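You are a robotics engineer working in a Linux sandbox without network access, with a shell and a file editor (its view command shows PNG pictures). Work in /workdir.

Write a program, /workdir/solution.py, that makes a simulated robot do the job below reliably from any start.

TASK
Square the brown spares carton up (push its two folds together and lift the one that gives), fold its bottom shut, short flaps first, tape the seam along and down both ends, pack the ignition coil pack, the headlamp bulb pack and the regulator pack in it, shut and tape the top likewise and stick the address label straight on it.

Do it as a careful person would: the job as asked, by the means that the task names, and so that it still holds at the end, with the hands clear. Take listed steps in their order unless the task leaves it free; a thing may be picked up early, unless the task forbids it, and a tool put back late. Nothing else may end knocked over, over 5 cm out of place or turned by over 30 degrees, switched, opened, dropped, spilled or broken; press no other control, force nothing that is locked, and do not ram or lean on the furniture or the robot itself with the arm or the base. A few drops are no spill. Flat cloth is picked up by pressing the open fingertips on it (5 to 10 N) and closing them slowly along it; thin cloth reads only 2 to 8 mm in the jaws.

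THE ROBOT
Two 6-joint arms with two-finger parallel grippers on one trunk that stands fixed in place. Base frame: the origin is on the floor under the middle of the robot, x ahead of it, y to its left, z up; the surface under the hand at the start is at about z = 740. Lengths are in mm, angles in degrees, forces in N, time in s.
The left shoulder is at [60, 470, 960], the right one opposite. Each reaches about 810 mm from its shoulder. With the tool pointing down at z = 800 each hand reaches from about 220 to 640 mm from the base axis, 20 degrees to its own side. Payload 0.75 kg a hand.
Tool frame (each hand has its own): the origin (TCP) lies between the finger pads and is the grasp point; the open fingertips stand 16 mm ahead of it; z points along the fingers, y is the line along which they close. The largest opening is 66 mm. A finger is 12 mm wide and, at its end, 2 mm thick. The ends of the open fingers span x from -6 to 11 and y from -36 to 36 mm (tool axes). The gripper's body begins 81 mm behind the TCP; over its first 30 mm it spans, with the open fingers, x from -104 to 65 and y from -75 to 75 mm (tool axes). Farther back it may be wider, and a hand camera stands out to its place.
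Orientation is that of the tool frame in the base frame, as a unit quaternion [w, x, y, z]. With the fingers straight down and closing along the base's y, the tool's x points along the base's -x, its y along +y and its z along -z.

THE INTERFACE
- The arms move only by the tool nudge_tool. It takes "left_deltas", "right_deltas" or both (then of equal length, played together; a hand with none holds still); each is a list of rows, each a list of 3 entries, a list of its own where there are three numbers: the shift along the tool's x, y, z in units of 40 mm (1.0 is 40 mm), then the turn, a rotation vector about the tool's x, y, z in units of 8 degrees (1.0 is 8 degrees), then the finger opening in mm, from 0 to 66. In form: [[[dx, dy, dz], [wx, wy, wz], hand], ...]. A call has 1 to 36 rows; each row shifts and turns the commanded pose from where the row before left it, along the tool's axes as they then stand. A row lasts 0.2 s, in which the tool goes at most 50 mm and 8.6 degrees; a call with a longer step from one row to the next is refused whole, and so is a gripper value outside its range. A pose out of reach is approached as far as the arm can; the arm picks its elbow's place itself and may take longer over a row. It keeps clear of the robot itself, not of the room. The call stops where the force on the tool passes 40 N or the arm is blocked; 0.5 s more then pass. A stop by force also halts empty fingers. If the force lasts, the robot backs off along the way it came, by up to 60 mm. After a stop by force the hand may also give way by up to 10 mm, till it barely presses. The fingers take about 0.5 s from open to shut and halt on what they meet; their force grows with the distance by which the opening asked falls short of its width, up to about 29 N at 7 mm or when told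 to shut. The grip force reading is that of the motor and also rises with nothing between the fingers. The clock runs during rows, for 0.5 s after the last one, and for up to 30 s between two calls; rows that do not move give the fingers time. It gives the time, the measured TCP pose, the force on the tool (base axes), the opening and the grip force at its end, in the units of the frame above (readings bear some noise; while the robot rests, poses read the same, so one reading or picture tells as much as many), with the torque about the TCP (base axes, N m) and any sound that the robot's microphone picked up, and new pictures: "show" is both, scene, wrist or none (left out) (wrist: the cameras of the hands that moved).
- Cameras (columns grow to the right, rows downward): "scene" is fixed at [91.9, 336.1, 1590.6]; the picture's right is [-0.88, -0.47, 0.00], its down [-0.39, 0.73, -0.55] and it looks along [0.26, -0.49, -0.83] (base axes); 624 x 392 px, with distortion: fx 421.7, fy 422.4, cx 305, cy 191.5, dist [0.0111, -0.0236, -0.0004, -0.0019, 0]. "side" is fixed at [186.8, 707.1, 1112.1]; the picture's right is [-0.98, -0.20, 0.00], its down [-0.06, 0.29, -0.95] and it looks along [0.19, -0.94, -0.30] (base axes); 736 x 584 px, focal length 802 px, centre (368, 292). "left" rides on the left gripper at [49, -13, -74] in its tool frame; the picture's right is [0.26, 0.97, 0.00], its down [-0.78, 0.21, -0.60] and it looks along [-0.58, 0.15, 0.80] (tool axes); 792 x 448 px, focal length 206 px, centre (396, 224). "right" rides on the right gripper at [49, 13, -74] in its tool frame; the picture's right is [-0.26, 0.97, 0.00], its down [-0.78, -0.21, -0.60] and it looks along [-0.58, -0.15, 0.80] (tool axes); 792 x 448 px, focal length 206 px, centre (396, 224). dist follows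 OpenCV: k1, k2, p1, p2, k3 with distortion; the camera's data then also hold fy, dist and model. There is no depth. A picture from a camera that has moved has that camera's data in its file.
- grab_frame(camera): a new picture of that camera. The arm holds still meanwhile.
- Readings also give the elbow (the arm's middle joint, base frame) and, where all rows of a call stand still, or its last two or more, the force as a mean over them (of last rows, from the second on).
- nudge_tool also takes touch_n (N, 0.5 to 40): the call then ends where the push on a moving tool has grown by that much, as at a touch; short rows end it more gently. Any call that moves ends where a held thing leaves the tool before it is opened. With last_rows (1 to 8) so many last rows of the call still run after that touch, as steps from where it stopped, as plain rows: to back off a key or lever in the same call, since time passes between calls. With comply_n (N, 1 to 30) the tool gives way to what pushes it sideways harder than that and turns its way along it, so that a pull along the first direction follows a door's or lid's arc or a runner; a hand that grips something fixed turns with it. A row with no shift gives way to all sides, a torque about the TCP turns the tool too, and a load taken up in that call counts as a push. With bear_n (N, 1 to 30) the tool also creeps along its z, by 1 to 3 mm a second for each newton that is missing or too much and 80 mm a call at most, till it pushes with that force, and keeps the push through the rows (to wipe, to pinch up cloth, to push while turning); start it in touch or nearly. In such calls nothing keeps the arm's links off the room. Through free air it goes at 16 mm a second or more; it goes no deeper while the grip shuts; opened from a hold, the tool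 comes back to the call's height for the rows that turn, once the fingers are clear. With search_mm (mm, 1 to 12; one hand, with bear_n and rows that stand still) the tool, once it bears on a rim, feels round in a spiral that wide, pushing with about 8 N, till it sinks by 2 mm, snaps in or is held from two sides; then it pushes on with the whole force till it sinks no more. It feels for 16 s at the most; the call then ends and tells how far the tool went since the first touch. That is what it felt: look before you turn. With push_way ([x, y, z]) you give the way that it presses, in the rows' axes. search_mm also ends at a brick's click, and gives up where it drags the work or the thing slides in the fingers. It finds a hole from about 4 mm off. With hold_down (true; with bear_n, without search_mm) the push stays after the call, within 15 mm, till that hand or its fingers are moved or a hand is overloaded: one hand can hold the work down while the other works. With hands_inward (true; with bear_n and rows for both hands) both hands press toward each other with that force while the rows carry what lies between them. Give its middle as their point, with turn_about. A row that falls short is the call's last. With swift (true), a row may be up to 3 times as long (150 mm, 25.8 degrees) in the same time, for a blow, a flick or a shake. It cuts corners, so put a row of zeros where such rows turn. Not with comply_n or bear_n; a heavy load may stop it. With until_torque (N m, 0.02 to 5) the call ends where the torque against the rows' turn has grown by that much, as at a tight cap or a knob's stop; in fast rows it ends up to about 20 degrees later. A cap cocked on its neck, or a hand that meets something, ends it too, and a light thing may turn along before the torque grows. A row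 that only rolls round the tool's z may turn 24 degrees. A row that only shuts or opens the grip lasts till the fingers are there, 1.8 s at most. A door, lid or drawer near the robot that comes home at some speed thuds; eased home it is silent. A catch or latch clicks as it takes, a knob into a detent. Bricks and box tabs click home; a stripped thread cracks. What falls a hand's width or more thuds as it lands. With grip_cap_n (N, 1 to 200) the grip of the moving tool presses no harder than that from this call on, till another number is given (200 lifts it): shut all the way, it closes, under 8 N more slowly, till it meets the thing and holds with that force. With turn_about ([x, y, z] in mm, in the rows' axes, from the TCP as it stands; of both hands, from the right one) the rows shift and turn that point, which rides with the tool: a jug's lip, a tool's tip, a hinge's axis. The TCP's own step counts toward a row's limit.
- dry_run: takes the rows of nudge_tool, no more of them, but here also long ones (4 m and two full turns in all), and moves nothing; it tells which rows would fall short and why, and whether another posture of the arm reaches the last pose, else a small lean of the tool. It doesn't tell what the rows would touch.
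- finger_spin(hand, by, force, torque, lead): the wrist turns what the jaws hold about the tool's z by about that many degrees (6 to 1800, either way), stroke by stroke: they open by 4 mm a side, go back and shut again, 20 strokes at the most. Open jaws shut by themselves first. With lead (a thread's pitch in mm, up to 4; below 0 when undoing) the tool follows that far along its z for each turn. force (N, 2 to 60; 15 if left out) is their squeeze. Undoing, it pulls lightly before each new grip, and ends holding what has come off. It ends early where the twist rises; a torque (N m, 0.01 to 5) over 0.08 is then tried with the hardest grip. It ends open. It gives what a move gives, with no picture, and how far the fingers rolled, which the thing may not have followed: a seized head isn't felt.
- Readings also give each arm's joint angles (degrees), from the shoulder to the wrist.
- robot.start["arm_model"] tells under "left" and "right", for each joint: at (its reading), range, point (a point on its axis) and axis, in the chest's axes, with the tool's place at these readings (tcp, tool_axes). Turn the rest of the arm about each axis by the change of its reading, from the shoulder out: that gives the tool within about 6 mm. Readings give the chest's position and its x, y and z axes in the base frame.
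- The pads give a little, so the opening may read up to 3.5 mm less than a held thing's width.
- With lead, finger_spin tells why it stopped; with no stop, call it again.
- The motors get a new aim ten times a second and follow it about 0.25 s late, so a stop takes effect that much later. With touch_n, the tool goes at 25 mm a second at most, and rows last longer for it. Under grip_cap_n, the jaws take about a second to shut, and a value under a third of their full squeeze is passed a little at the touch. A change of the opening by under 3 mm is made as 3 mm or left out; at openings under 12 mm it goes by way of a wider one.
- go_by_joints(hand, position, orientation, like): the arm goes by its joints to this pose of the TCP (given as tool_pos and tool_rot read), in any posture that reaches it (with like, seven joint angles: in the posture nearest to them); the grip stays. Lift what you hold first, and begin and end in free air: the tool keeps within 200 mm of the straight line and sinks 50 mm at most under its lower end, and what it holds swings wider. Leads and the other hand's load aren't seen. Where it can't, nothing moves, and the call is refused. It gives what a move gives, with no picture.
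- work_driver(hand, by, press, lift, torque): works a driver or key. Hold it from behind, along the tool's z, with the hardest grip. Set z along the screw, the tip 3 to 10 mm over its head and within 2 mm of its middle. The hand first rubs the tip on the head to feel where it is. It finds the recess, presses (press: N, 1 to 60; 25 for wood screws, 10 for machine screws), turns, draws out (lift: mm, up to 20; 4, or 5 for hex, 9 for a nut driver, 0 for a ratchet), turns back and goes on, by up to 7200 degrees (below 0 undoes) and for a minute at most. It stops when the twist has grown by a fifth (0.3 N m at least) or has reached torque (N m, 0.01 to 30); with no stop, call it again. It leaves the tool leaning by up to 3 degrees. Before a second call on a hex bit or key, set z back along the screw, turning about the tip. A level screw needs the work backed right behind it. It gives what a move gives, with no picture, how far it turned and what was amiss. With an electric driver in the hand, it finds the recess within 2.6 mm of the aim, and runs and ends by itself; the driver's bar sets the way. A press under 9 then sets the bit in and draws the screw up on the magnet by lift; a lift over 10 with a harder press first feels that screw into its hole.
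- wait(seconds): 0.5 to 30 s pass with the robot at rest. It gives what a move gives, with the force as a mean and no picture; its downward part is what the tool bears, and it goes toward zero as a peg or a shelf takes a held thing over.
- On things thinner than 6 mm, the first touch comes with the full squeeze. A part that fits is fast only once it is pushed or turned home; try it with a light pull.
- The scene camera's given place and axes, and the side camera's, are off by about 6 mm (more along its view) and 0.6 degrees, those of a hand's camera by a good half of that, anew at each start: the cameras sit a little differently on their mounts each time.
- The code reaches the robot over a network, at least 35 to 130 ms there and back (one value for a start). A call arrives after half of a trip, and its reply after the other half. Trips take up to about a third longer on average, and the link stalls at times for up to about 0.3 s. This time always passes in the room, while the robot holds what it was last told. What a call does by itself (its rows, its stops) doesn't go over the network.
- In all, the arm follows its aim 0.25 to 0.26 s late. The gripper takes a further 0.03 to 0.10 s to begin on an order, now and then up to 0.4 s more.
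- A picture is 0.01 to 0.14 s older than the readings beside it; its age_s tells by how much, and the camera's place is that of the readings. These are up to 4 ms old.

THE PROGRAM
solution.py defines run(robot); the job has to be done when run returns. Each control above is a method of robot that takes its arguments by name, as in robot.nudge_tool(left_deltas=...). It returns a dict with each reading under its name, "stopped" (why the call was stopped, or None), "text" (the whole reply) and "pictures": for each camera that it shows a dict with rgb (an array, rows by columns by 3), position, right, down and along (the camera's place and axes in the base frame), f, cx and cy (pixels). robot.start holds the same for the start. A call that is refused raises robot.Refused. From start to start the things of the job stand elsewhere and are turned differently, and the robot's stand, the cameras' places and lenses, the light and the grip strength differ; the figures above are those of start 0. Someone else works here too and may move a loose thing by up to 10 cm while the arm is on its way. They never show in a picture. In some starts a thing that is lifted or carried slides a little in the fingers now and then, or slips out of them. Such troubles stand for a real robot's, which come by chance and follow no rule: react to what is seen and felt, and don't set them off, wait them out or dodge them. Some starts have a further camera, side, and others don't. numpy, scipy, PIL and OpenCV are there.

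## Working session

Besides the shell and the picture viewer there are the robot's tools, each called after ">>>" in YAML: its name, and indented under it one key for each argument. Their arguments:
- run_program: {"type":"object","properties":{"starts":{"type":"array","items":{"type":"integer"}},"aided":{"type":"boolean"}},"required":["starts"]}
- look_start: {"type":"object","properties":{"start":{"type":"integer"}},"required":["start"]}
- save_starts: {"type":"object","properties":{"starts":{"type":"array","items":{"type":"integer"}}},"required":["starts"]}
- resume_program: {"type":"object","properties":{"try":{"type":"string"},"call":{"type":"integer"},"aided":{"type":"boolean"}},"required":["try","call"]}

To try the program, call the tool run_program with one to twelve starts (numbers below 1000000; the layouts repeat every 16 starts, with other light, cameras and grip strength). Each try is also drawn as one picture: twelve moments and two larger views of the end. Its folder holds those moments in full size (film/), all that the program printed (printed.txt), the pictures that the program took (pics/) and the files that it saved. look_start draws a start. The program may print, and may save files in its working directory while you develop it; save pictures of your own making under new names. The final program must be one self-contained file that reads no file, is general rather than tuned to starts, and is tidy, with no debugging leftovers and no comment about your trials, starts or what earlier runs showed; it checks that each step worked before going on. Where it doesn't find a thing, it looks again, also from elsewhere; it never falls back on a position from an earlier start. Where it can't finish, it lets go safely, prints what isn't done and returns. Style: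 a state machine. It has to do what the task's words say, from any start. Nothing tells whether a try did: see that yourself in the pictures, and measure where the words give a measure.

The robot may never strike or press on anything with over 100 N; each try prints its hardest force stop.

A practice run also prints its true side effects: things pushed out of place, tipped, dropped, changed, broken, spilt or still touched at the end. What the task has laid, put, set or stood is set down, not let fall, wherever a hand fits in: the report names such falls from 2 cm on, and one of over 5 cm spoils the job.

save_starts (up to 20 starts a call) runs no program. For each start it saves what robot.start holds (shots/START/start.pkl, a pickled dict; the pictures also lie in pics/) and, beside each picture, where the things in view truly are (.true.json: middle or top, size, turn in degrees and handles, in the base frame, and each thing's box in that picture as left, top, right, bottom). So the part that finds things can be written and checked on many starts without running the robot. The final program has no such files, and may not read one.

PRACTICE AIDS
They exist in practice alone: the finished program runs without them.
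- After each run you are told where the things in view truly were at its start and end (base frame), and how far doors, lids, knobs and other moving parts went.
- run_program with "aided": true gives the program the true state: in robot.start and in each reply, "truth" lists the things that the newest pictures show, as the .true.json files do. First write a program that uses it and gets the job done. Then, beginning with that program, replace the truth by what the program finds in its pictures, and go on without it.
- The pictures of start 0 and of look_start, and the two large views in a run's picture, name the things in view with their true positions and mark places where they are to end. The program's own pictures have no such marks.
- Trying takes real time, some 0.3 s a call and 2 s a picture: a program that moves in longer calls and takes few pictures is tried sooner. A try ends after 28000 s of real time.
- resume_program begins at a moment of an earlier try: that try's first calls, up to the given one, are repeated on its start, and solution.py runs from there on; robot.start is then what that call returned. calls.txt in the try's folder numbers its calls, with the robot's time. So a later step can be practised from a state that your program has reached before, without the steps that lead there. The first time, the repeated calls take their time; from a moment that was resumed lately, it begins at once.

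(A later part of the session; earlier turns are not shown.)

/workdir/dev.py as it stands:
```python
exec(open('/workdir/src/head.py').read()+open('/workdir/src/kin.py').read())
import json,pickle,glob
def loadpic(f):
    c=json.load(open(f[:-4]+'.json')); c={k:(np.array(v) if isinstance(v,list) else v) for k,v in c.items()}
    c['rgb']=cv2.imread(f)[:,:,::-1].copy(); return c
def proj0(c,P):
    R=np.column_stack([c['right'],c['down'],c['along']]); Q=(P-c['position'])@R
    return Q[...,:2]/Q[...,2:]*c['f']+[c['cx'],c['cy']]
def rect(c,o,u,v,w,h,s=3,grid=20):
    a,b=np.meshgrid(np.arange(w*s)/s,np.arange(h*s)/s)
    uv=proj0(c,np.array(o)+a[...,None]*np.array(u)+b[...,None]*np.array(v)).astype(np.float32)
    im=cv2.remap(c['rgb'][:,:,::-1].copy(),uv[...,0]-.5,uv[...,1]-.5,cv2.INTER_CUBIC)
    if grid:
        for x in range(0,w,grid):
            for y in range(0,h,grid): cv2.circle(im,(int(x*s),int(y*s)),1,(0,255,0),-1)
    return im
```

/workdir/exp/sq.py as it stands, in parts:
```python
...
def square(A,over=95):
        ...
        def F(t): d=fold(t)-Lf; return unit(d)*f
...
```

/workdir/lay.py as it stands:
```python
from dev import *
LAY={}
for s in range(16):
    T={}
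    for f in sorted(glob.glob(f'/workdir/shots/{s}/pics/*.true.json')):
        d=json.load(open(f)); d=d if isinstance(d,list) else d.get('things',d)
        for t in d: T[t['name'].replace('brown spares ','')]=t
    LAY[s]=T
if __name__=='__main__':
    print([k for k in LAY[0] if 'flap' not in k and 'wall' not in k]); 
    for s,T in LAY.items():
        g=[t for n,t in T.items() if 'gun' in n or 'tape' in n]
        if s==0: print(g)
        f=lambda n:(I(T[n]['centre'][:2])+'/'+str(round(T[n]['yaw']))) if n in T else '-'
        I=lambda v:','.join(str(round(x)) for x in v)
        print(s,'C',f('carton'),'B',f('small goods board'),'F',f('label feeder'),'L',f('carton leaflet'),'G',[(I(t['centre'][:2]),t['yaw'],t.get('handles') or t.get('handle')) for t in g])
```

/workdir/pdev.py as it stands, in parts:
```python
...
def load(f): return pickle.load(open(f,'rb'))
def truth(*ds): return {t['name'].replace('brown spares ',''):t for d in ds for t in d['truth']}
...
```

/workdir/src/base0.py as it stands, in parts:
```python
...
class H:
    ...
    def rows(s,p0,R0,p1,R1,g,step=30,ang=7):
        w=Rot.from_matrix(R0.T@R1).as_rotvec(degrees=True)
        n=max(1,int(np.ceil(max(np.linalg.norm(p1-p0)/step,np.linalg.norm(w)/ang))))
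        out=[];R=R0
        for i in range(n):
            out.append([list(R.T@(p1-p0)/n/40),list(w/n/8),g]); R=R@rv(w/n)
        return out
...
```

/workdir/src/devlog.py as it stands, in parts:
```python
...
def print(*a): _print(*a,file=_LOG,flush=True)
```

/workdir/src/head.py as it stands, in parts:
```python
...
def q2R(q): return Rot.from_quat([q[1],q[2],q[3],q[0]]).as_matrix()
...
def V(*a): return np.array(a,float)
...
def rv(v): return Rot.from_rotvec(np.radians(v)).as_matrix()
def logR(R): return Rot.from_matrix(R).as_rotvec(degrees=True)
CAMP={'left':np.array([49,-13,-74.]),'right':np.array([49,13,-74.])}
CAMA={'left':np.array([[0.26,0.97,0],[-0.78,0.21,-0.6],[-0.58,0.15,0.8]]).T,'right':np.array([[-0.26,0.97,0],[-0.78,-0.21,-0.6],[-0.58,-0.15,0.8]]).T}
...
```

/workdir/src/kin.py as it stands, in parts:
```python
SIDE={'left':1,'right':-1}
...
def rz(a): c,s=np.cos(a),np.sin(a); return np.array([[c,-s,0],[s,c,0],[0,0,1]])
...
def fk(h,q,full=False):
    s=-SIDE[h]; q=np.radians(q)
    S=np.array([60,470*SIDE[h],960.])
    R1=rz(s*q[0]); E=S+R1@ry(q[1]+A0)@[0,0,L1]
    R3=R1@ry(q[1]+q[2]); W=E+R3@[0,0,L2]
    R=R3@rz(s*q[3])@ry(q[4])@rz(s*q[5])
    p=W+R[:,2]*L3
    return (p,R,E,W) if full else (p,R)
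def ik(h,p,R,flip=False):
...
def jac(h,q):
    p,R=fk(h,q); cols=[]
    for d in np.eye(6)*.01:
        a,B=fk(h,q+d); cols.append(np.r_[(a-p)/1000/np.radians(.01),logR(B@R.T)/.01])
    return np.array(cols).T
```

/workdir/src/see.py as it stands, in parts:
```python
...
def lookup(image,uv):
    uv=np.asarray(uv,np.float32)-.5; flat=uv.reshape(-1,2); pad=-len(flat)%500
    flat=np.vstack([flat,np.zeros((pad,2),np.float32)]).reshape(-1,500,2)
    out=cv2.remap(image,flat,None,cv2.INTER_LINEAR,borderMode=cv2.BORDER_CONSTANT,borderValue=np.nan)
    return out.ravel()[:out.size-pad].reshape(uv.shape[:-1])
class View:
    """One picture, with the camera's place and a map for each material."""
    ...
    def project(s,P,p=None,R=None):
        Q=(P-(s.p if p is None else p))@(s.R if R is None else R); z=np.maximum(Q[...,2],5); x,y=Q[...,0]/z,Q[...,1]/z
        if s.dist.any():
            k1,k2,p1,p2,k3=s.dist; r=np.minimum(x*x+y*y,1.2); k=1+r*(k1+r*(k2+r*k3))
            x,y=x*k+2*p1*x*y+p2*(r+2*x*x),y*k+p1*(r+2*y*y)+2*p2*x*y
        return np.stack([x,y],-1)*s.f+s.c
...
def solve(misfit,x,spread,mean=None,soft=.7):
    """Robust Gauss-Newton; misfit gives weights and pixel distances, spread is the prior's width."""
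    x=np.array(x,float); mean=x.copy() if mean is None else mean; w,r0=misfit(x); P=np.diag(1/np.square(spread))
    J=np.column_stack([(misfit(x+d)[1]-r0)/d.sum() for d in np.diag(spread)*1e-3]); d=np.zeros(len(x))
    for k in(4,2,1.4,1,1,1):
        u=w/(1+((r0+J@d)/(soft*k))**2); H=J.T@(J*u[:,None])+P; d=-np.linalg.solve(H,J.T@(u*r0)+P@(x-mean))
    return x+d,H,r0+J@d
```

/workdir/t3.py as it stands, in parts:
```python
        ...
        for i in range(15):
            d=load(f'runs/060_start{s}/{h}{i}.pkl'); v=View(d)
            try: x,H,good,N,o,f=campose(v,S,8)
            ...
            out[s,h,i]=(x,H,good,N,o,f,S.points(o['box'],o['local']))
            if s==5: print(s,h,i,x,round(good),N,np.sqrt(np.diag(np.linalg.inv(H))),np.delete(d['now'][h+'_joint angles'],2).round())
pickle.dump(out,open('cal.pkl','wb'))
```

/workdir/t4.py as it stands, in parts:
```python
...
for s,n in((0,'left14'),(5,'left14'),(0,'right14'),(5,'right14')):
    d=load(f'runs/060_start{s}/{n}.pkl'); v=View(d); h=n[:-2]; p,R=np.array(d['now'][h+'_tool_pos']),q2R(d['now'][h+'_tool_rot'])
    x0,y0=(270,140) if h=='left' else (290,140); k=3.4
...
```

View /workdir/v/m.png

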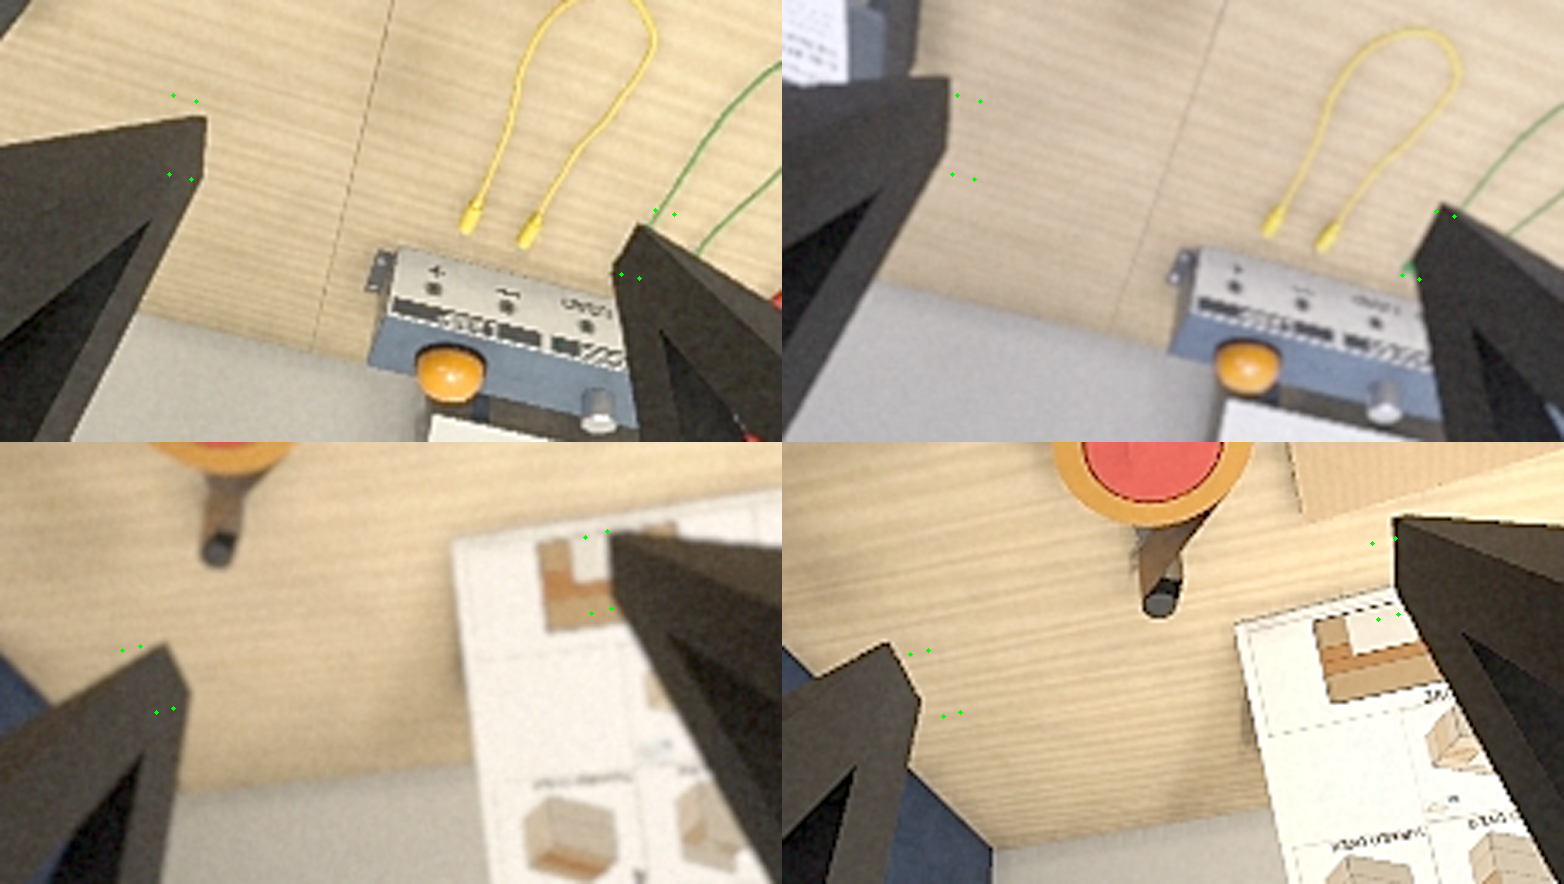

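```bash
cd /workdir && cat > t5.py <<'E'
from pdev import *
cal=load('cal.pkl')
def grav(h,q):
    p,R,E,W=fk(h,q,True); S=V(60,470*SIDE[h],960); out=np.zeros(6); J=jac(h,q); ax=J[3:].T
    masses=[(1,(S+E)/2+0,8),(2,(E+W)/2,7.3),(4,W+R[:,2]*80-R[:,0]*10,7.)]
    org=[S,S,E,W,W,W]
    for j in range(6):
        for k,c,w in masses:
            if j<=k or k==4: out[j]+=ax[j]@np.cross((c-org[j])/1000,-Z*w)
    return out
def tipcorners(rgbs):
    m=np.max([cv2.GaussianBlur(r.astype(np.float32).mean(2),(0,0),.6) for r in rgbs],0); return m
D={}
for (s,h,i),c in cal.items():
    d=load(f'runs/060_start{s}/{h}{i}.pkl'); v=View(d); p,R=np.array(d['now'][h+'_tool_pos']),q2R(d['now'][h+'_tool_rot']); q=ik(h,p,R)
    x,H=c[:2]
    if c[2]<.3*c[3]: continue
    D[s,h,i]=(q,grav(h,q),v.p+x[:3],v.R@rv(x[3:]),np.linalg.cholesky(np.linalg.inv(np.linalg.inv(H)+np.diag([.7]*3+[.15]*3)**2)).T,v.R,q-np.delete(d['now'][h+'_joint angles'],2),np.array(d['now'][h+'_force']))
print(np.abs([d[6] for d in D.values()]).max(0))
arms=[(s,h) for s in(0,5,10) for h in SIDE]
MA={h:(lambda u:u[0]@u[2])(np.linalg.svd(CAMA[h])) for h in SIDE}
def res(x,mode,raw=False):
    o=[]
    for (s,h,i),(q,g,cp,cR,L,R0,_,_) in D.items():
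        a=x[12:].reshape(6,-1)[arms.index((s,h))]
        dq=a[:6]+(x[:6]*g if mode>0 else 0)+(x[6:12]*np.tanh(g/.05) if mode>1 else 0)+(a[12:18]*g if mode>2 else 0)
        p,R=fk(h,q+dq); e=np.r_[p+R@(CAMP[h]+a[6:9])-cp,logR(cR.T@R@MA[h]@rv(a[9:12]))]; o.append(e if raw else L@e)
    if raw: return np.array(o)
    a=x[12:].reshape(6,-1); return np.r_[np.ravel(o),(a/np.array([2]*6+[5,5,8,.4,.4,.4]+[.05,.05,.05,.2,.2,.2])).ravel(),x[:12]/2]
for mode in(0,1,2,3):
    r=least_squares(res,np.zeros(12+6*18),args=(mode,),loss='soft_l1',max_nfev=12); x=r.x; e=res(x,mode,True)
    print('mode',mode,'cost',round(r.cost),'med abs',np.median(np.abs(e),0).round(2).tolist(),x[:12].round(2).tolist())
    if mode in(1,3):
        for k,a in zip(arms,x[12:].reshape(6,-1)): print('  ',k,a[:12],a[12:].round(2).tolist() if mode==3 else '')
print(np.array([d[1] for d in D.values()]).mean(0),np.array([d[1] for d in D.values()]).std(0))
E
time python3 t5.py
```

```text
[0.1 0.2 0.3 0.2 0.3 0.2]
mode 0 cost 514 med abs [2.54, 1.92, 2.09, 0.43, 0.33, 0.31] [0.0, 0.0, 0.0, 0.0, 0.0, 0.0, 0.0, 0.0, 0.0, 0.0, 0.0, 0.0]
mode 1 cost 511 med abs [2.54, 1.86, 2.14, 0.42, 0.34, 0.35] [0.0, -0.0, -0.19, -0.28, -0.02, 0.88, 0.0, -0.0, 0.0, -0.0, 0.0, -0.0]
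   (0, 'left') [-0.4  0.7 -0.2  1.3  0.8 -0.1  6.5 -0.7 -7.3  0.1  0.4  0.2] 
   (0, 'right') [ 1.4 -0.   0.7 -4.1 -0.6 -2.1  4.1 -1.8 -2.8  0.1 -0.1 -0.1] 
   (5, 'left') [ 0.8  1.1 -0.2 -0.8 -1.3  2.8  0.9  1.6 -0.4 -0.3  0.4  0.1] 
   (5, 'right') [ 0.1  1.5 -0.8 -1.3  1.4 -0.9 -4.6  0.5  5.3  0.1 -0.1 -0.2] 
   (10, 'left') [-0.7 -0.3  1.   3.2 -1.5 -0.4 -1.2  0.  -3.7 -0.   0.3  0.2] 
   (10, 'right') [ 2.1  0.5  0.  -5.7  0.1 -1.1  1.9  2.7 -3.7  0.4 -0.  -0.1] 
mode 2 cost 510 med abs [2.58, 1.87, 2.12, 0.42, 0.34, 0.36] [0.0, -0.0, -0.19, -0.17, -0.25, 0.34, 0.0, 0.51, 0.05, -0.04, 0.05, 0.05]
mode 3 cost 814 med abs [3.59, 1.97, 2.76, 0.61, 0.44, 0.36] [0.0, 0.03, -0.03, 0.4, 0.09, 0.01, 0.0, -0.04, 0.05, 0.18, -0.29, 0.05]
   (0, 'left') [-0.6 -0.4  0.2  1.2  0.8 -0.2  0.3  0.1 -0.3  0.3  0.2  0.2] [-0.0, -0.03, 0.11, -0.01, 0.16, 0.01]
   (0, 'right') [ 0.5 -0.3  0.1 -3.   0.1 -1.7  0.2 -0.2 -0.2  0.5  0.3 -1.5] [-0.0, -0.02, 0.01, 0.37, 0.06, 0.0]
   (5, 'left') [ 0.5  0.4 -0.1 -0.1 -0.9  1.2 -0.1 -0.   0.2 -0.6  1.1 -0.5] [-0.0, 0.05, -0.13, -0.19, -0.13, -0.0]
   (5, 'right') [ 0.6  1.1 -0.3 -0.9  0.4 -0.5 -0.4 -0.1  0.3 -0.2 -0.1 -0.6] [-0.0, 0.07, -0.12, -0.15, -0.04, -0.01]
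   (10, 'left') [-0.4 -0.6 -0.1  2.5 -0.6  0.2 -0.   0.1 -0.2 -0.3  0.4  0.1] [-0.0, -0.03, 0.05, -0.08, 0.04, -0.0]
   (10, 'right') [ 1.1 -0.3  0.3 -3.7  0.1 -1.6  0.1  0.1 -0.1  0.7  0.6 -1.5] [0.0, 0.01, 0.01, 0.44, -0.06, 0.0]
[-0.   5.4  3.2 -0.1  0.1 -0. ] [0.  1.8 0.3 0.2 0.1 0. ]
real	0m50.820s
user	0m53.215s
sys	0m0.200s
```

```bash
cd /workdir && cat > t6.py <<'E'
exec(open('t5.py').read().split('for mode in')[0])
# linearised model: e = e0 + A x, with per-picture joint noise; compare structures by marginal likelihood
keys=list(D)
def lin(k):
    s,h,i=k; q,g,cp,cR,L=D[k][:5]
    def f(a):
        p,R=fk(h,q+a[:6]); return np.r_[p+R@(CAMP[h]+a[6:9])-cp,logR(cR.T@R@MA[h]@rv(a[9:12]))]
    e=f(np.zeros(12)); return e,np.column_stack([(f(d*.01)-e)/.01 for d in np.eye(12)]),np.linalg.inv(L.T@L)
LIN={k:lin(k) for k in keys}
prev={}
for (s,h) in arms:
    q0=None
    for i in range(15):
        d=load(f'runs/060_start{s}/{h}{i}.pkl'); q=np.delete(d['now'][h+'_joint angles'],2); prev[s,h,i]=np.zeros(6) if q0 is None else np.sign(q-q0); q0=q
def feats(k):
    q,g=D[k][:2]; r=np.radians(q)
    return dict(g=g,sg=np.tanh(g/.03),way=prev[k],q=q/60,s1=np.sin(r),c1=np.cos(r),s2=np.sin(2*r),c2=np.cos(2*r))
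def evid(shared,own,noise,rep=False,base=0):
    n=len(shared)*6; m=12+6*len(own)+6; N=n+6*m; P=np.r_[np.ones(n)*1.,np.tile(np.r_[[1,1,1,3,1.5,2],5,5,8,.4,.4,.4,np.repeat([v for _,v in own],6),[base*3+1e-6]*3,[base*.3+1e-6]*3],6)]
    H=np.diag(1/P**2); b=np.zeros(N); rows=[]
    for k in keys:
        e,J,C=LIN[k]; F=feats(k); A=np.zeros((6,N)); o=n+arms.index(k[:2])*m; A[:,o:o+12]=J
        for j,f in enumerate(shared): A[:,6*j:6*j+6]=J[:,:6]*F[f]
        for j,(f,_) in enumerate(own): A[:,o+12+6*j:o+18+6*j]=J[:,:6]*F[f]
        cp,cR=D[k][2:4]; d=cp-V(60,470*SIDE[k[1]],960); A[:3,o+m-6:o+m-3]=np.eye(3); A[:3,o+m-3:o+m]=np.cross(np.eye(3),d).T*np.pi/180; A[3:,o+m-3:o+m]=cR.T
        rows.append((e,A,np.linalg.inv(C+J[:,:6]@np.diag(np.square(noise))@J[:,:6].T)))
    w=np.ones(len(rows))
    for it in range(6):
        Hh=H+sum(u*A.T@W@A for u,(e,A,W) in zip(w,rows)); x=-np.linalg.solve(Hh,sum(u*A.T@W@e for u,(e,A,W) in zip(w,rows)))
        chi=np.array([(e+A@x)@W@(e+A@x) for e,A,W in rows]); w=(4+6)/(4+chi)
    ll=(5*np.log(1+chi/4)).sum()-.5*sum(np.linalg.slogdet(W)[1] for _,_,W in rows)+.5*x@H@x+.5*np.linalg.slogdet(Hh)[1]+np.log(P).sum()
    if rep:
        print(x[:n].reshape(-1,6).round(2))
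        for a,k in zip(x[n:].reshape(6,-1),arms): print(k,a)
    return round(ll,1),round(np.median(chi),1)
for nz in(.03,.1,.2,.35): print(nz,evid([],[],np.ones(6)*nz),evid([],[],V(.3,.3,.3,2,1,1.5)*nz))
nz=V(.1,.1,.1,.4,.2,.3)
for f in('g','sg','way','q','s1','c1'): print(f,evid([f],[],nz))
for f,v in(('g',.1),('g',1),('sg',.3),('way',.2),('q',.3),('q',1),('s1',.5),('c1',.5),('s2',.3),('c2',.3)): print('own',f,v,evid([],[(f,v)],nz))
print('base',evid([],[],nz,base=1),evid([],[],nz,base=2),evid([],[],nz))
E
time python3 t6.py
```

```text
[0.1 0.2 0.3 0.2 0.3 0.2]
0.03 (np.float64(583.0), np.float64(14.8)) (np.float64(582.1), np.float64(14.5))
0.1 (np.float64(606.5), np.float64(10.8)) (np.float64(603.3), np.float64(12.0))
0.2 (np.float64(653.7), np.float64(7.3)) (np.float64(652.3), np.float64(8.8))
0.35 (np.float64(717.5), np.float64(5.0)) (np.float64(717.1), np.float64(6.7))
g (np.float64(661.3), np.float64(7.8))
sg (np.float64(662.4), np.float64(7.6))
way (np.float64(671.3), np.float64(7.8))
q (np.float64(663.4), np.float64(7.4))
s1 (np.float64(661.9), np.float64(7.5))
c1 (np.float64(659.7), np.float64(7.4))
own g 0.1 (np.float64(654.0), np.float64(8.3))
own g 1 (np.float64(675.1), np.float64(7.3))
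own sg 0.3 (np.float64(663.0), np.float64(7.8))
own way 0.2 (np.float64(670.6), np.float64(6.5))
own q 0.3 (np.float64(656.9), np.float64(6.8))
own q 1 (np.float64(673.6), np.float64(5.8))
own s1 0.5 (np.float64(658.2), np.float64(7.0))
own c1 0.5 (np.float64(661.8), np.float64(7.1))
own s2 0.3 (np.float64(659.4), np.float64(7.2))
own c2 0.3 (np.float64(662.7), np.float64(6.9))
base (np.float64(648.3), np.float64(7.7)) (np.float64(652.9), np.float64(8.1)) (np.float64(654.3), np.float64(7.8))
real	0m2.257s
user	0m2.351s
sys	0m0.176s
```

```bash
cd /workdir && cat > t7.py <<'E'
from pdev import *
MA={h:(lambda u:u[0]@u[2])(np.linalg.svd(CAMA[h])) for h in SIDE}
def tipcorner(gray,guess,side):
    x0,y0=(guess-32).astype(int); w=cv2.resize(gray[y0:y0+64,x0:x0+64],None,fx=4,fy=4,interpolation=cv2.INTER_CUBIC)
    lo,hi=np.percentile(w,(8,80)); n,lab,st,_=cv2.connectedComponentsWithStats((w<(lo+hi)/2).astype(np.uint8))
    edge=lab[150:,0 if side<0 else -1]; edge=edge[edge>0]
    if not len(edge): return None
    yx=np.argwhere(lab==np.bincount(edge).argmax())[:,::-1]; k=yx@V(-side*.7,-1) if True else 0
    return (yx[k>k.max()-1.5].mean(0)+.5)/4+[x0,y0]
out=[]
for s in range(16):
    d=load(f'shots/{s}/start.pkl'); row=[]
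    for h in SIDE:
        c=d['pictures'][h]; v=View(c,CAMP[h],MA[h]); g=c['rgb'].astype(np.float32).mean(2); U=[]
        for side in(-1,1):
            guess=v.project(V(-5,33*side,16)); U.append(tipcorner(g,guess,side))
        if any(u is None for u in U): row.append('-'); continue
        f=lambda x:np.r_[np.ravel([v.project(V(-5,33*side,16),CAMP[h]+x[:3],MA[h]@rv(x[3:]))-u for side,u in zip((-1,1),U)])/.5,x/[5,5,8,.35,.35,.35]]
        r=least_squares(f,np.zeros(6)); row.append(f'{r.x[:3]@MA[h]} {r.x[3:]} {r.cost:.1f}'); out.append(r.x[:3]@MA[h]*[SIDE[h],1,1])
    print(s,*row)
print(np.median(out,0),np.std(out,0))
E
python3 t7.py
```

```text
0 [-10.4  13.4 -23.8] [ 0.3  0.5 -2.5] 66.3 [-1.3 10.4  3.6] [-0.1 -0.1  0.2] 2.8
1 [-7.6 11.   4.6] [-0.1 -0.1  0.2] 4.2 [1.3 7.8 6. ] [-0.1  0.  -0.1] 2.1
2 [-9.4 16.3 -9.8] [ 0.2  0.8 -3.3] 98.4 [ 4.6  7.8 13.2] [-0.1 -0.   0.2] 5.1
3 [ 1.7 11.6 11.9] [-0.1  0.1 -0.2] 5.9 [ 3.8 10.8  2.7] [-0.1  0.   0.1] 2.6
4 [-6.  10.6  8.4] [ 0.3  0.8 -3.6] 99.5 [ 4.5 11.5 14.5] [-0.2  0.2 -0.7] 10.8
5 [-1.   8.9 14.4] [-0.1  0.1 -0.4] 6.2 [ 3.   8.7 16.4] [-0.1  0.  -0. ] 6.4
6 [-5.4 13.1  6.2] [-0.1 -0.1  0.1] 5.0 [ 0.9  7.9 12.9] [-0.1  0.   0. ] 4.3
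7 [-2.6 10.7 13.9] [-0.1 -0.  -0.1] 6.1 [ 2.7  8.6 13.4] [-0.1  0.  -0. ] 4.9
8 [1.6 9.5 6.6] [-0.1  0.1 -0.2] 3.0 [ 1.9 11.1  6.7] [-0.1  0.   0. ] 3.5
9 [-2.6  6.1  5. ] [-0.   0.  -0.3] 1.9 [ 3.9 11.   8.4] [-0.1  0.   0. ] 4.2
10 [-11.7  17.4 -18.4] [ 0.   0.1 -0.9] 15.1 [3.5 9.4 3.5] [-0.  -0.   0.3] 2.7
11 [-6.4  8.5  3.2] [-0.1 -0.1 -0. ] 2.5 [ 5.5 10.3 14.3] [-0.1  0.   0.1] 6.5
12 [-11.9  15.3 -19.1] [-0.2 -0.5  1.6] 30.0 [ 3.6  9.7 14.5] [-0.1  0.   0.1] 6.1
13 [-11.8  12.4 -20.3] [-0.3 -0.7  2.9] 82.2 [ 4.8 11.7 10.2] [-0.1  0.   0.1] 5.4
14 [-3.  11.1 12.7] [-0.1 -0.1  0.1] 5.9 [ 2.3 11.8  2.1] [-0.1  0.  -0. ] 2.7
15 [-1.6 12.4 12.6] [-0.3 -0.5  2. ] 33.7 [ 2.9 10.5 10.1] [-0.1  0.  -0.1] 4.5
[-3.5 10.7  7.6] [ 3.6  2.4 11. ]
```

```bash
cd /workdir && sed -i 's/V(-5,33\*side,16)/V(5,33*side,16)/g' t7.py && python3 t7.py
```

```text
0 [ -7.9   5.  -30.7] [ 0.3  0.3 -1.9] 44.4 [-3.7  2.7 -2. ] [ 0.  -0.1  0.2] 0.9
1 [-5.1  3.4 -1.1] [-0.  -0.1  0.2] 1.0 [-1.2  0.2  0.3] [-0.   0.  -0.1] 0.2
2 [-6.4 11.5 -8.6] [ 0.5  1.8 -6.1] 306.1 [2.  0.2 7.5] [ 0.  -0.   0.2] 1.1
3 [4.3 3.9 6.3] [-0.   0.1 -0.1] 1.5 [ 1.2  3.1 -2.8] [-0. -0.  0.] 0.2
4 [-0.9  4.6 14. ] [ 0.6  1.9 -6.7] 302.7 [2.  4.6 9.4] [-0.1  0.   0. ] 2.0
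5 [1.6 1.2 8.6] [-0.   0.1 -0.3] 1.8 [ 0.5  1.1 10.7] [-0.  0. -0.] 1.6
6 [-2.9  5.5  0.6] [-0.1 -0.1  0.1] 0.8 [-1.6  0.2  7.3] [-0. -0. -0.] 0.7
7 [-0.1  3.1  8.2] [-0.   0.  -0.1] 1.3 [0.2 0.9 7.6] [-0.  0. -0.] 0.8
8 [4.2 1.9 0.8] [ 0.   0.1 -0.2] 0.7 [-0.6  3.6  0.9] [-0.  -0.   0.1] 0.3
9 [ 4.6  1.6 19.9] [ 0.5  1.4 -5.5] 199.3 [1.4 3.4 2.6] [-0.  0.  0.] 0.4
10 [ -9.5  10.  -25.2] [ 0.1  0.2 -0.9] 15.5 [ 0.9  1.8 -2.1] [ 0.  -0.1  0.3] 0.7
11 [-3.9  0.9 -2.4] [ 0. -0. -0.] 0.4 [2.9 2.6 8.5] [-0.   0.   0.1] 1.5
12 [-10.   13.5 -20.8] [ 0.2  0.6 -2.4] 56.0 [1. 2. 9.] [-0.   0.   0.1] 1.3
13 [ -9.9   8.9 -24.6] [-0.  -0.2  0.3] 9.3 [2.4 4.  4.5] [-0.   0.   0.1] 0.9
14 [-0.5  3.4  7. ] [-0.1 -0.   0.1] 1.1 [-0.2  4.2 -3.8] [-0. -0.  0.] 0.3
15 [-0.5  4.7 10.7] [-0.4 -1.   3.7] 93.6 [0.4 2.9 4.3] [-0.  0. -0.] 0.5
[-0.9  3.2  3.4] [ 3.8  3.1 11.5]
```

```bash
cd /workdir
ls runs/05[2-9]_start0/*.png | sed 's/runs\///' | tr '\n' ' '; python3 - <<'E'
import cv2,numpy as np
def c(f,b,k): i=cv2.imread('/workdir/runs/'+f)[b[1]:b[3],b[0]:b[2]]; return cv2.resize(i,(520,400),interpolation=cv2.INTER_CUBIC)
a=[c('060_start5/s1.png',(110,70,260,185),1),c('060_start5/right14.png',(290,0,510,170),1),c('058_start0/bc.png',(250,0,430,140),1),c('058_start0/bi.png',(200,0,590,300),1),c('060_start5/s1.png',(270,280,420,392),1),c('060_start5/left2.png',(490,160,690,310),1)]
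cv2.imwrite('/workdir/v/m.png',np.vstack([np.hstack(a[:3]),np.hstack(a[3:])]))
E
```

```text
052_start0/bc.png 052_start0/bi.png 052_start0/film.png 052_start0/g1c.png 052_start0/g1i.png 052_start0/g2c.png 052_start0/g2i.png 052_start0/g2r.png 053_start0/bc.png 053_start0/bi.png 053_start0/film.png 053_start0/g1c.png 053_start0/g1i.png 053_start0/g2c.png 053_start0/g2i.png 053_start0/g3c.png 053_start0/g3i.png 053_start0/g4c.png 053_start0/g4i.png 054_start0/bc.png 054_start0/bi.png 054_start0/film.png 054_start0/g1c.png 054_start0/g1i.png 054_start0/g2c.png 054_start0/g2i.png 054_start0/g3c.png 054_start0/g3i.png 054_start0/g4c.png 054_start0/g4i.png 054_start0/l0.png 054_start0/l1.png 054_start0/r0.png 054_start0/r1.png 055_start0/bc.png 055_start0/bi.png 055_start0/film.png 055_start0/g1c.png 055_start0/g1i.png 055_start0/g2c.png 055_start0/g2i.png 055_start0/g3c.png 055_start0/g3i.png 055_start0/g4c.png 055_start0/g4i.png 055_start0/g5c.png 055_start0/g5i.png 055_start0/g6c.png 055_start0/g6i.png 056_start0/bc.png 056_start0/bi.png 056_start0/film.png 056_start0/g1c.png 056_start0/g1i.png 056_start0/g2c.png 056_start0/g2i.png 057_start0/bc.png 057_start0/bi.png 057_start0/film.png 057_start0/g3c.png 057_start0/g3i.png 057_start0/g4c.png 057_start0/g4i.png 058_start0/bc.png 058_start0/bi.png 058_start0/film.png 058_start0/r5.png 058_start0/r6.png 059_start0/bc.png 059_start0/bi.png 059_start0/film.png 059_start0/g0c.png 059_start0/g0i.png 059_start0/g1c.png 059_start0/g1i.png 059_start0/g2c.png 059_start0/g2i.png 059_start0/g3c.png 059_start0/g3i.png 059_start0/g4c.png 059_start0/g4i.png 059_start0/r5.png 059_start0/r6.png 
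```

View /workdir/v/m.png

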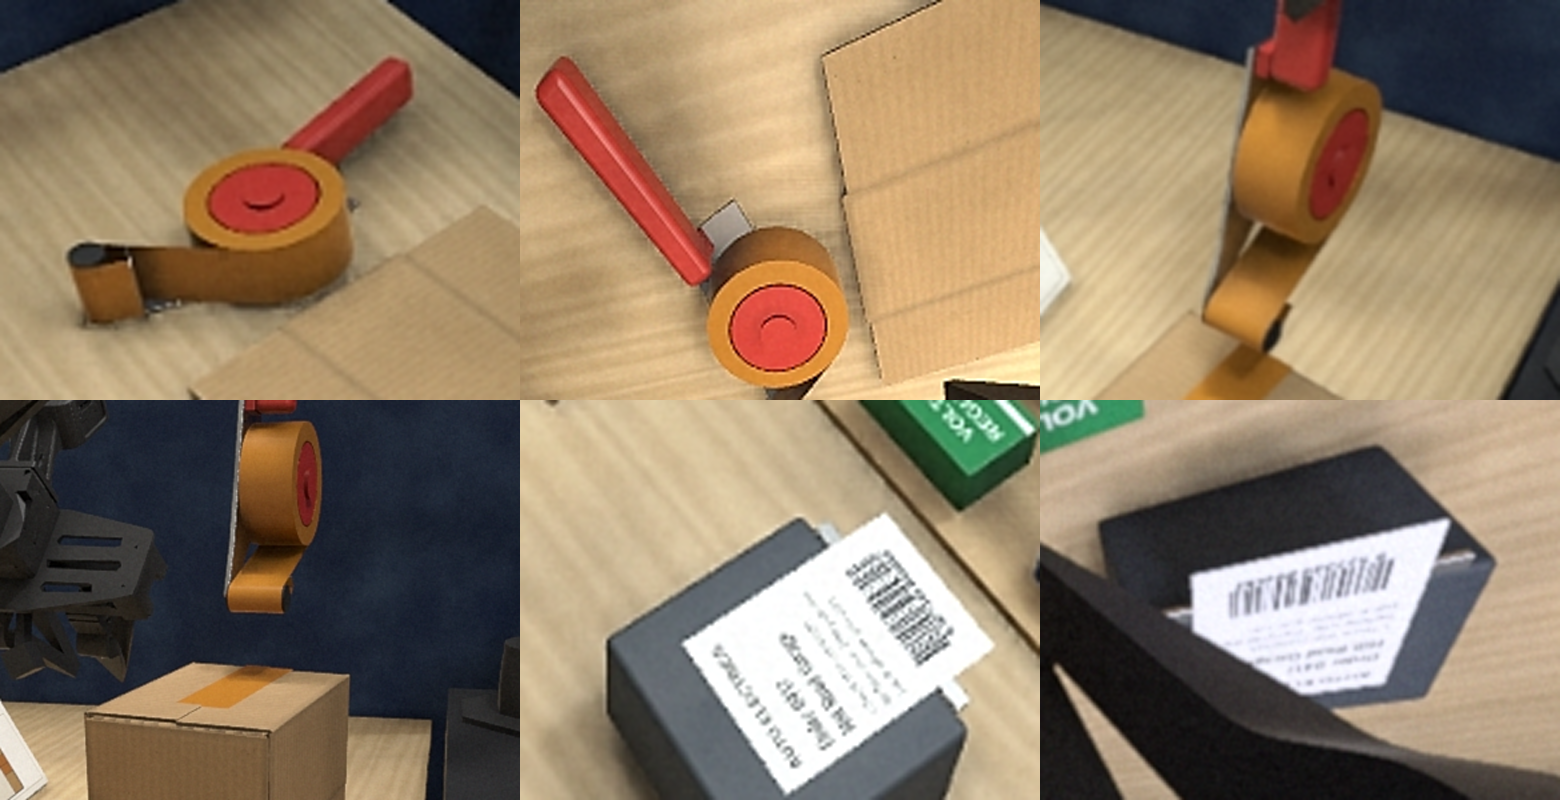

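```bash
cd /workdir && cat > t8.py <<'E'
from pdev import *
for f in ('runs/060_start5/s1.pkl','runs/060_start10/s1.pkl','runs/060_start0/s1.pkl','runs/060_start5/right14.pkl','runs/060_start0/right14.pkl','runs/060_start5/left2.pkl'):
    d=load(f); v=View(d); T=truth(load(f.rsplit('/',1)[0]+'/s1.pkl')); g=T['red tape gun']; G=rz(np.radians(g['yaw'])); o=V(*g['centre'])+G@V(30.6,8,0)
    pts=dict(handle=V(*g['handles'][0])+Z*15,hub=o+Z*25+G@V(20,0,0),roll=o+Z*24+G@V(0,46,0),side=o+G@V(0,55,0),label=V(*T['address label']['centre'])+V(45,0,0),feeder=V(*T['label feeder']['centre'][:2],815)+V(0,50,0),carton=V(*T['carton']['centre']),yel=V(*T['headlamp bulb pack']['centre'][:2],794)+V(0,35,0))
    print(f[5:],round(v.wood,2),*[f"{k}:{lookup(v.light,v.project(p)[None])[0]:.1f},{lookup(v.warm,v.project(p)[None])[0]-v.wood:.2f},{lookup(v.green,v.project(p)[None])[0]:.2f}" for k,p in pts.items()])
E
python3 t8.py
```

```text
Traceback (most recent call last):
  File "/workdir/t8.py", line 4, in <module>
    pts=dict(handle=V(*g['handles'][0])+Z*15,hub=o+Z*25+G@V(20,0,0),roll=o+Z*24+G@V(0,46,0),side=o+G@V(0,55,0),label=V(*T['address label']['centre'])+V(45,0,0),feeder=V(*T['label feeder']['centre'][:2],815)+V(0,50,0),carton=V(*T['carton']['centre']),yel=V(*T['headlamp bulb pack']['centre'][:2],794)+V(0,35,0))
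                                                                                                                                                                          ~^^^^^^^^^^^^^^^^
KeyError: 'label feeder'
```

```bash
cd /workdir && sed -i "s/feeder=V(\*T\['label feeder'\]\['centre'\]\[:2\],815)+V(0,50,0)/feeder=V(*T['address label']['centre'])+V(20,48,0)/" t8.py && python3 t8.py 2>&1 | tail -8; python3 lay.py | cut -c1-170
```

```text
060_start5/s1.pkl 0.33 handle:4.2,0.87,-0.43 hub:4.4,0.88,-0.49 roll:4.8,0.16,0.07 side:4.9,0.05,0.07 label:5.3,-0.34,0.01 feeder:4.8,-0.46,0.00 carton:5.1,0.14,0.07 yel:5.4,0.08,0.17
060_start10/s1.pkl 0.28 handle:4.5,0.68,-0.40 hub:4.5,0.83,-0.45 roll:4.7,0.87,0.27 side:4.3,0.88,0.23 label:5.5,-0.37,0.04 feeder:4.7,-0.50,0.05 carton:5.1,0.10,0.10 yel:4.5,1.28,0.72
060_start0/s1.pkl 0.34 handle:5.0,0.04,0.08 hub:4.7,0.81,0.19 roll:4.4,0.96,-0.50 side:4.7,0.90,0.21 label:5.5,-0.37,0.01 feeder:5.5,-0.36,0.01 carton:5.1,0.13,0.08 yel:5.1,0.55,0.37
060_start5/right14.pkl 0.44 handle:4.7,0.22,-0.07 hub:4.7,0.73,-0.43 roll:4.6,0.80,-0.04 side:4.8,0.71,0.17 label:4.2,-0.35,0.01 feeder:nan,nan,nan carton:5.2,0.10,0.06 yel:nan,nan,nan
060_start0/right14.pkl 0.44 handle:5.1,0.01,0.06 hub:4.7,0.89,0.23 roll:4.6,0.74,-0.44 side:4.6,0.76,-0.36 label:4.0,-0.26,-0.00 feeder:4.3,-0.18,0.03 carton:nan,nan,nan yel:nan,nan,nan
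060_start5/left2.pkl 0.28 handle:3.4,-0.36,0.01 hub:4.9,0.26,0.04 roll:4.4,0.90,-0.48 side:4.3,0.91,0.14 label:5.4,-0.35,-0.03 feeder:4.6,-0.50,-0.04 carton:5.0,0.13,0.03 yel:4.8,0.57,0.27
['carton', 'ignition coil pack', 'carton inside', 'headlamp bulb pack', 'regulator pack', 'address label', 'small goods board', 'label feeder']
[]
0 C 387,-150/-90 B 332,130/-90 F 532,120/-90 L - G []
1 C 440,-147/-103 B 379,210/-84 F 571,181/-94 L - G []
2 C 412,-101/-97 B 392,151/-92 F 614,185/-118 L - G []
3 C 432,-141/-85 B 382,180/-90 F 616,173/-83 L - G []
4 C 420,-65/-81 B 353,256/-104 F 558,204/-111 L - G []
5 C 457,-121/-85 B 391,193/-96 F 608,207/-98 L - G []
6 C 407,-105/-111 B 332,180/-90 F 518,216/-74 L - G []
7 C 447,-124/-87 B 408,188/-8 F 613,197/-63 L - G []
8 C 386,-200/-93 B 338,172/-97 F 531,87/-115 L - G []
9 C 488,-150/-80 B 383,148/-98 F - L - G [('460,-533', 7.0, [[370.0, -561.0, 769.0]])]
10 C 472,-208/-94 B 389,44/-75 F 593,115/-80 L - G []
11 C 376,-180/-99 B 333,154/-93 F 559,102/-84 L - G []
12 C 426,-217/-80 B 382,109/-87 F 577,101/-76 L - G []
13 C 468,-155/-80 B 380,109/-100 F 593,100/-116 L - G []
14 C 458,-138/-85 B 382,180/-90 F 596,169/-110 L - G []
15 C 453,-147/-97 B 399,201/-115 F 622,143/-108 L - G []
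```

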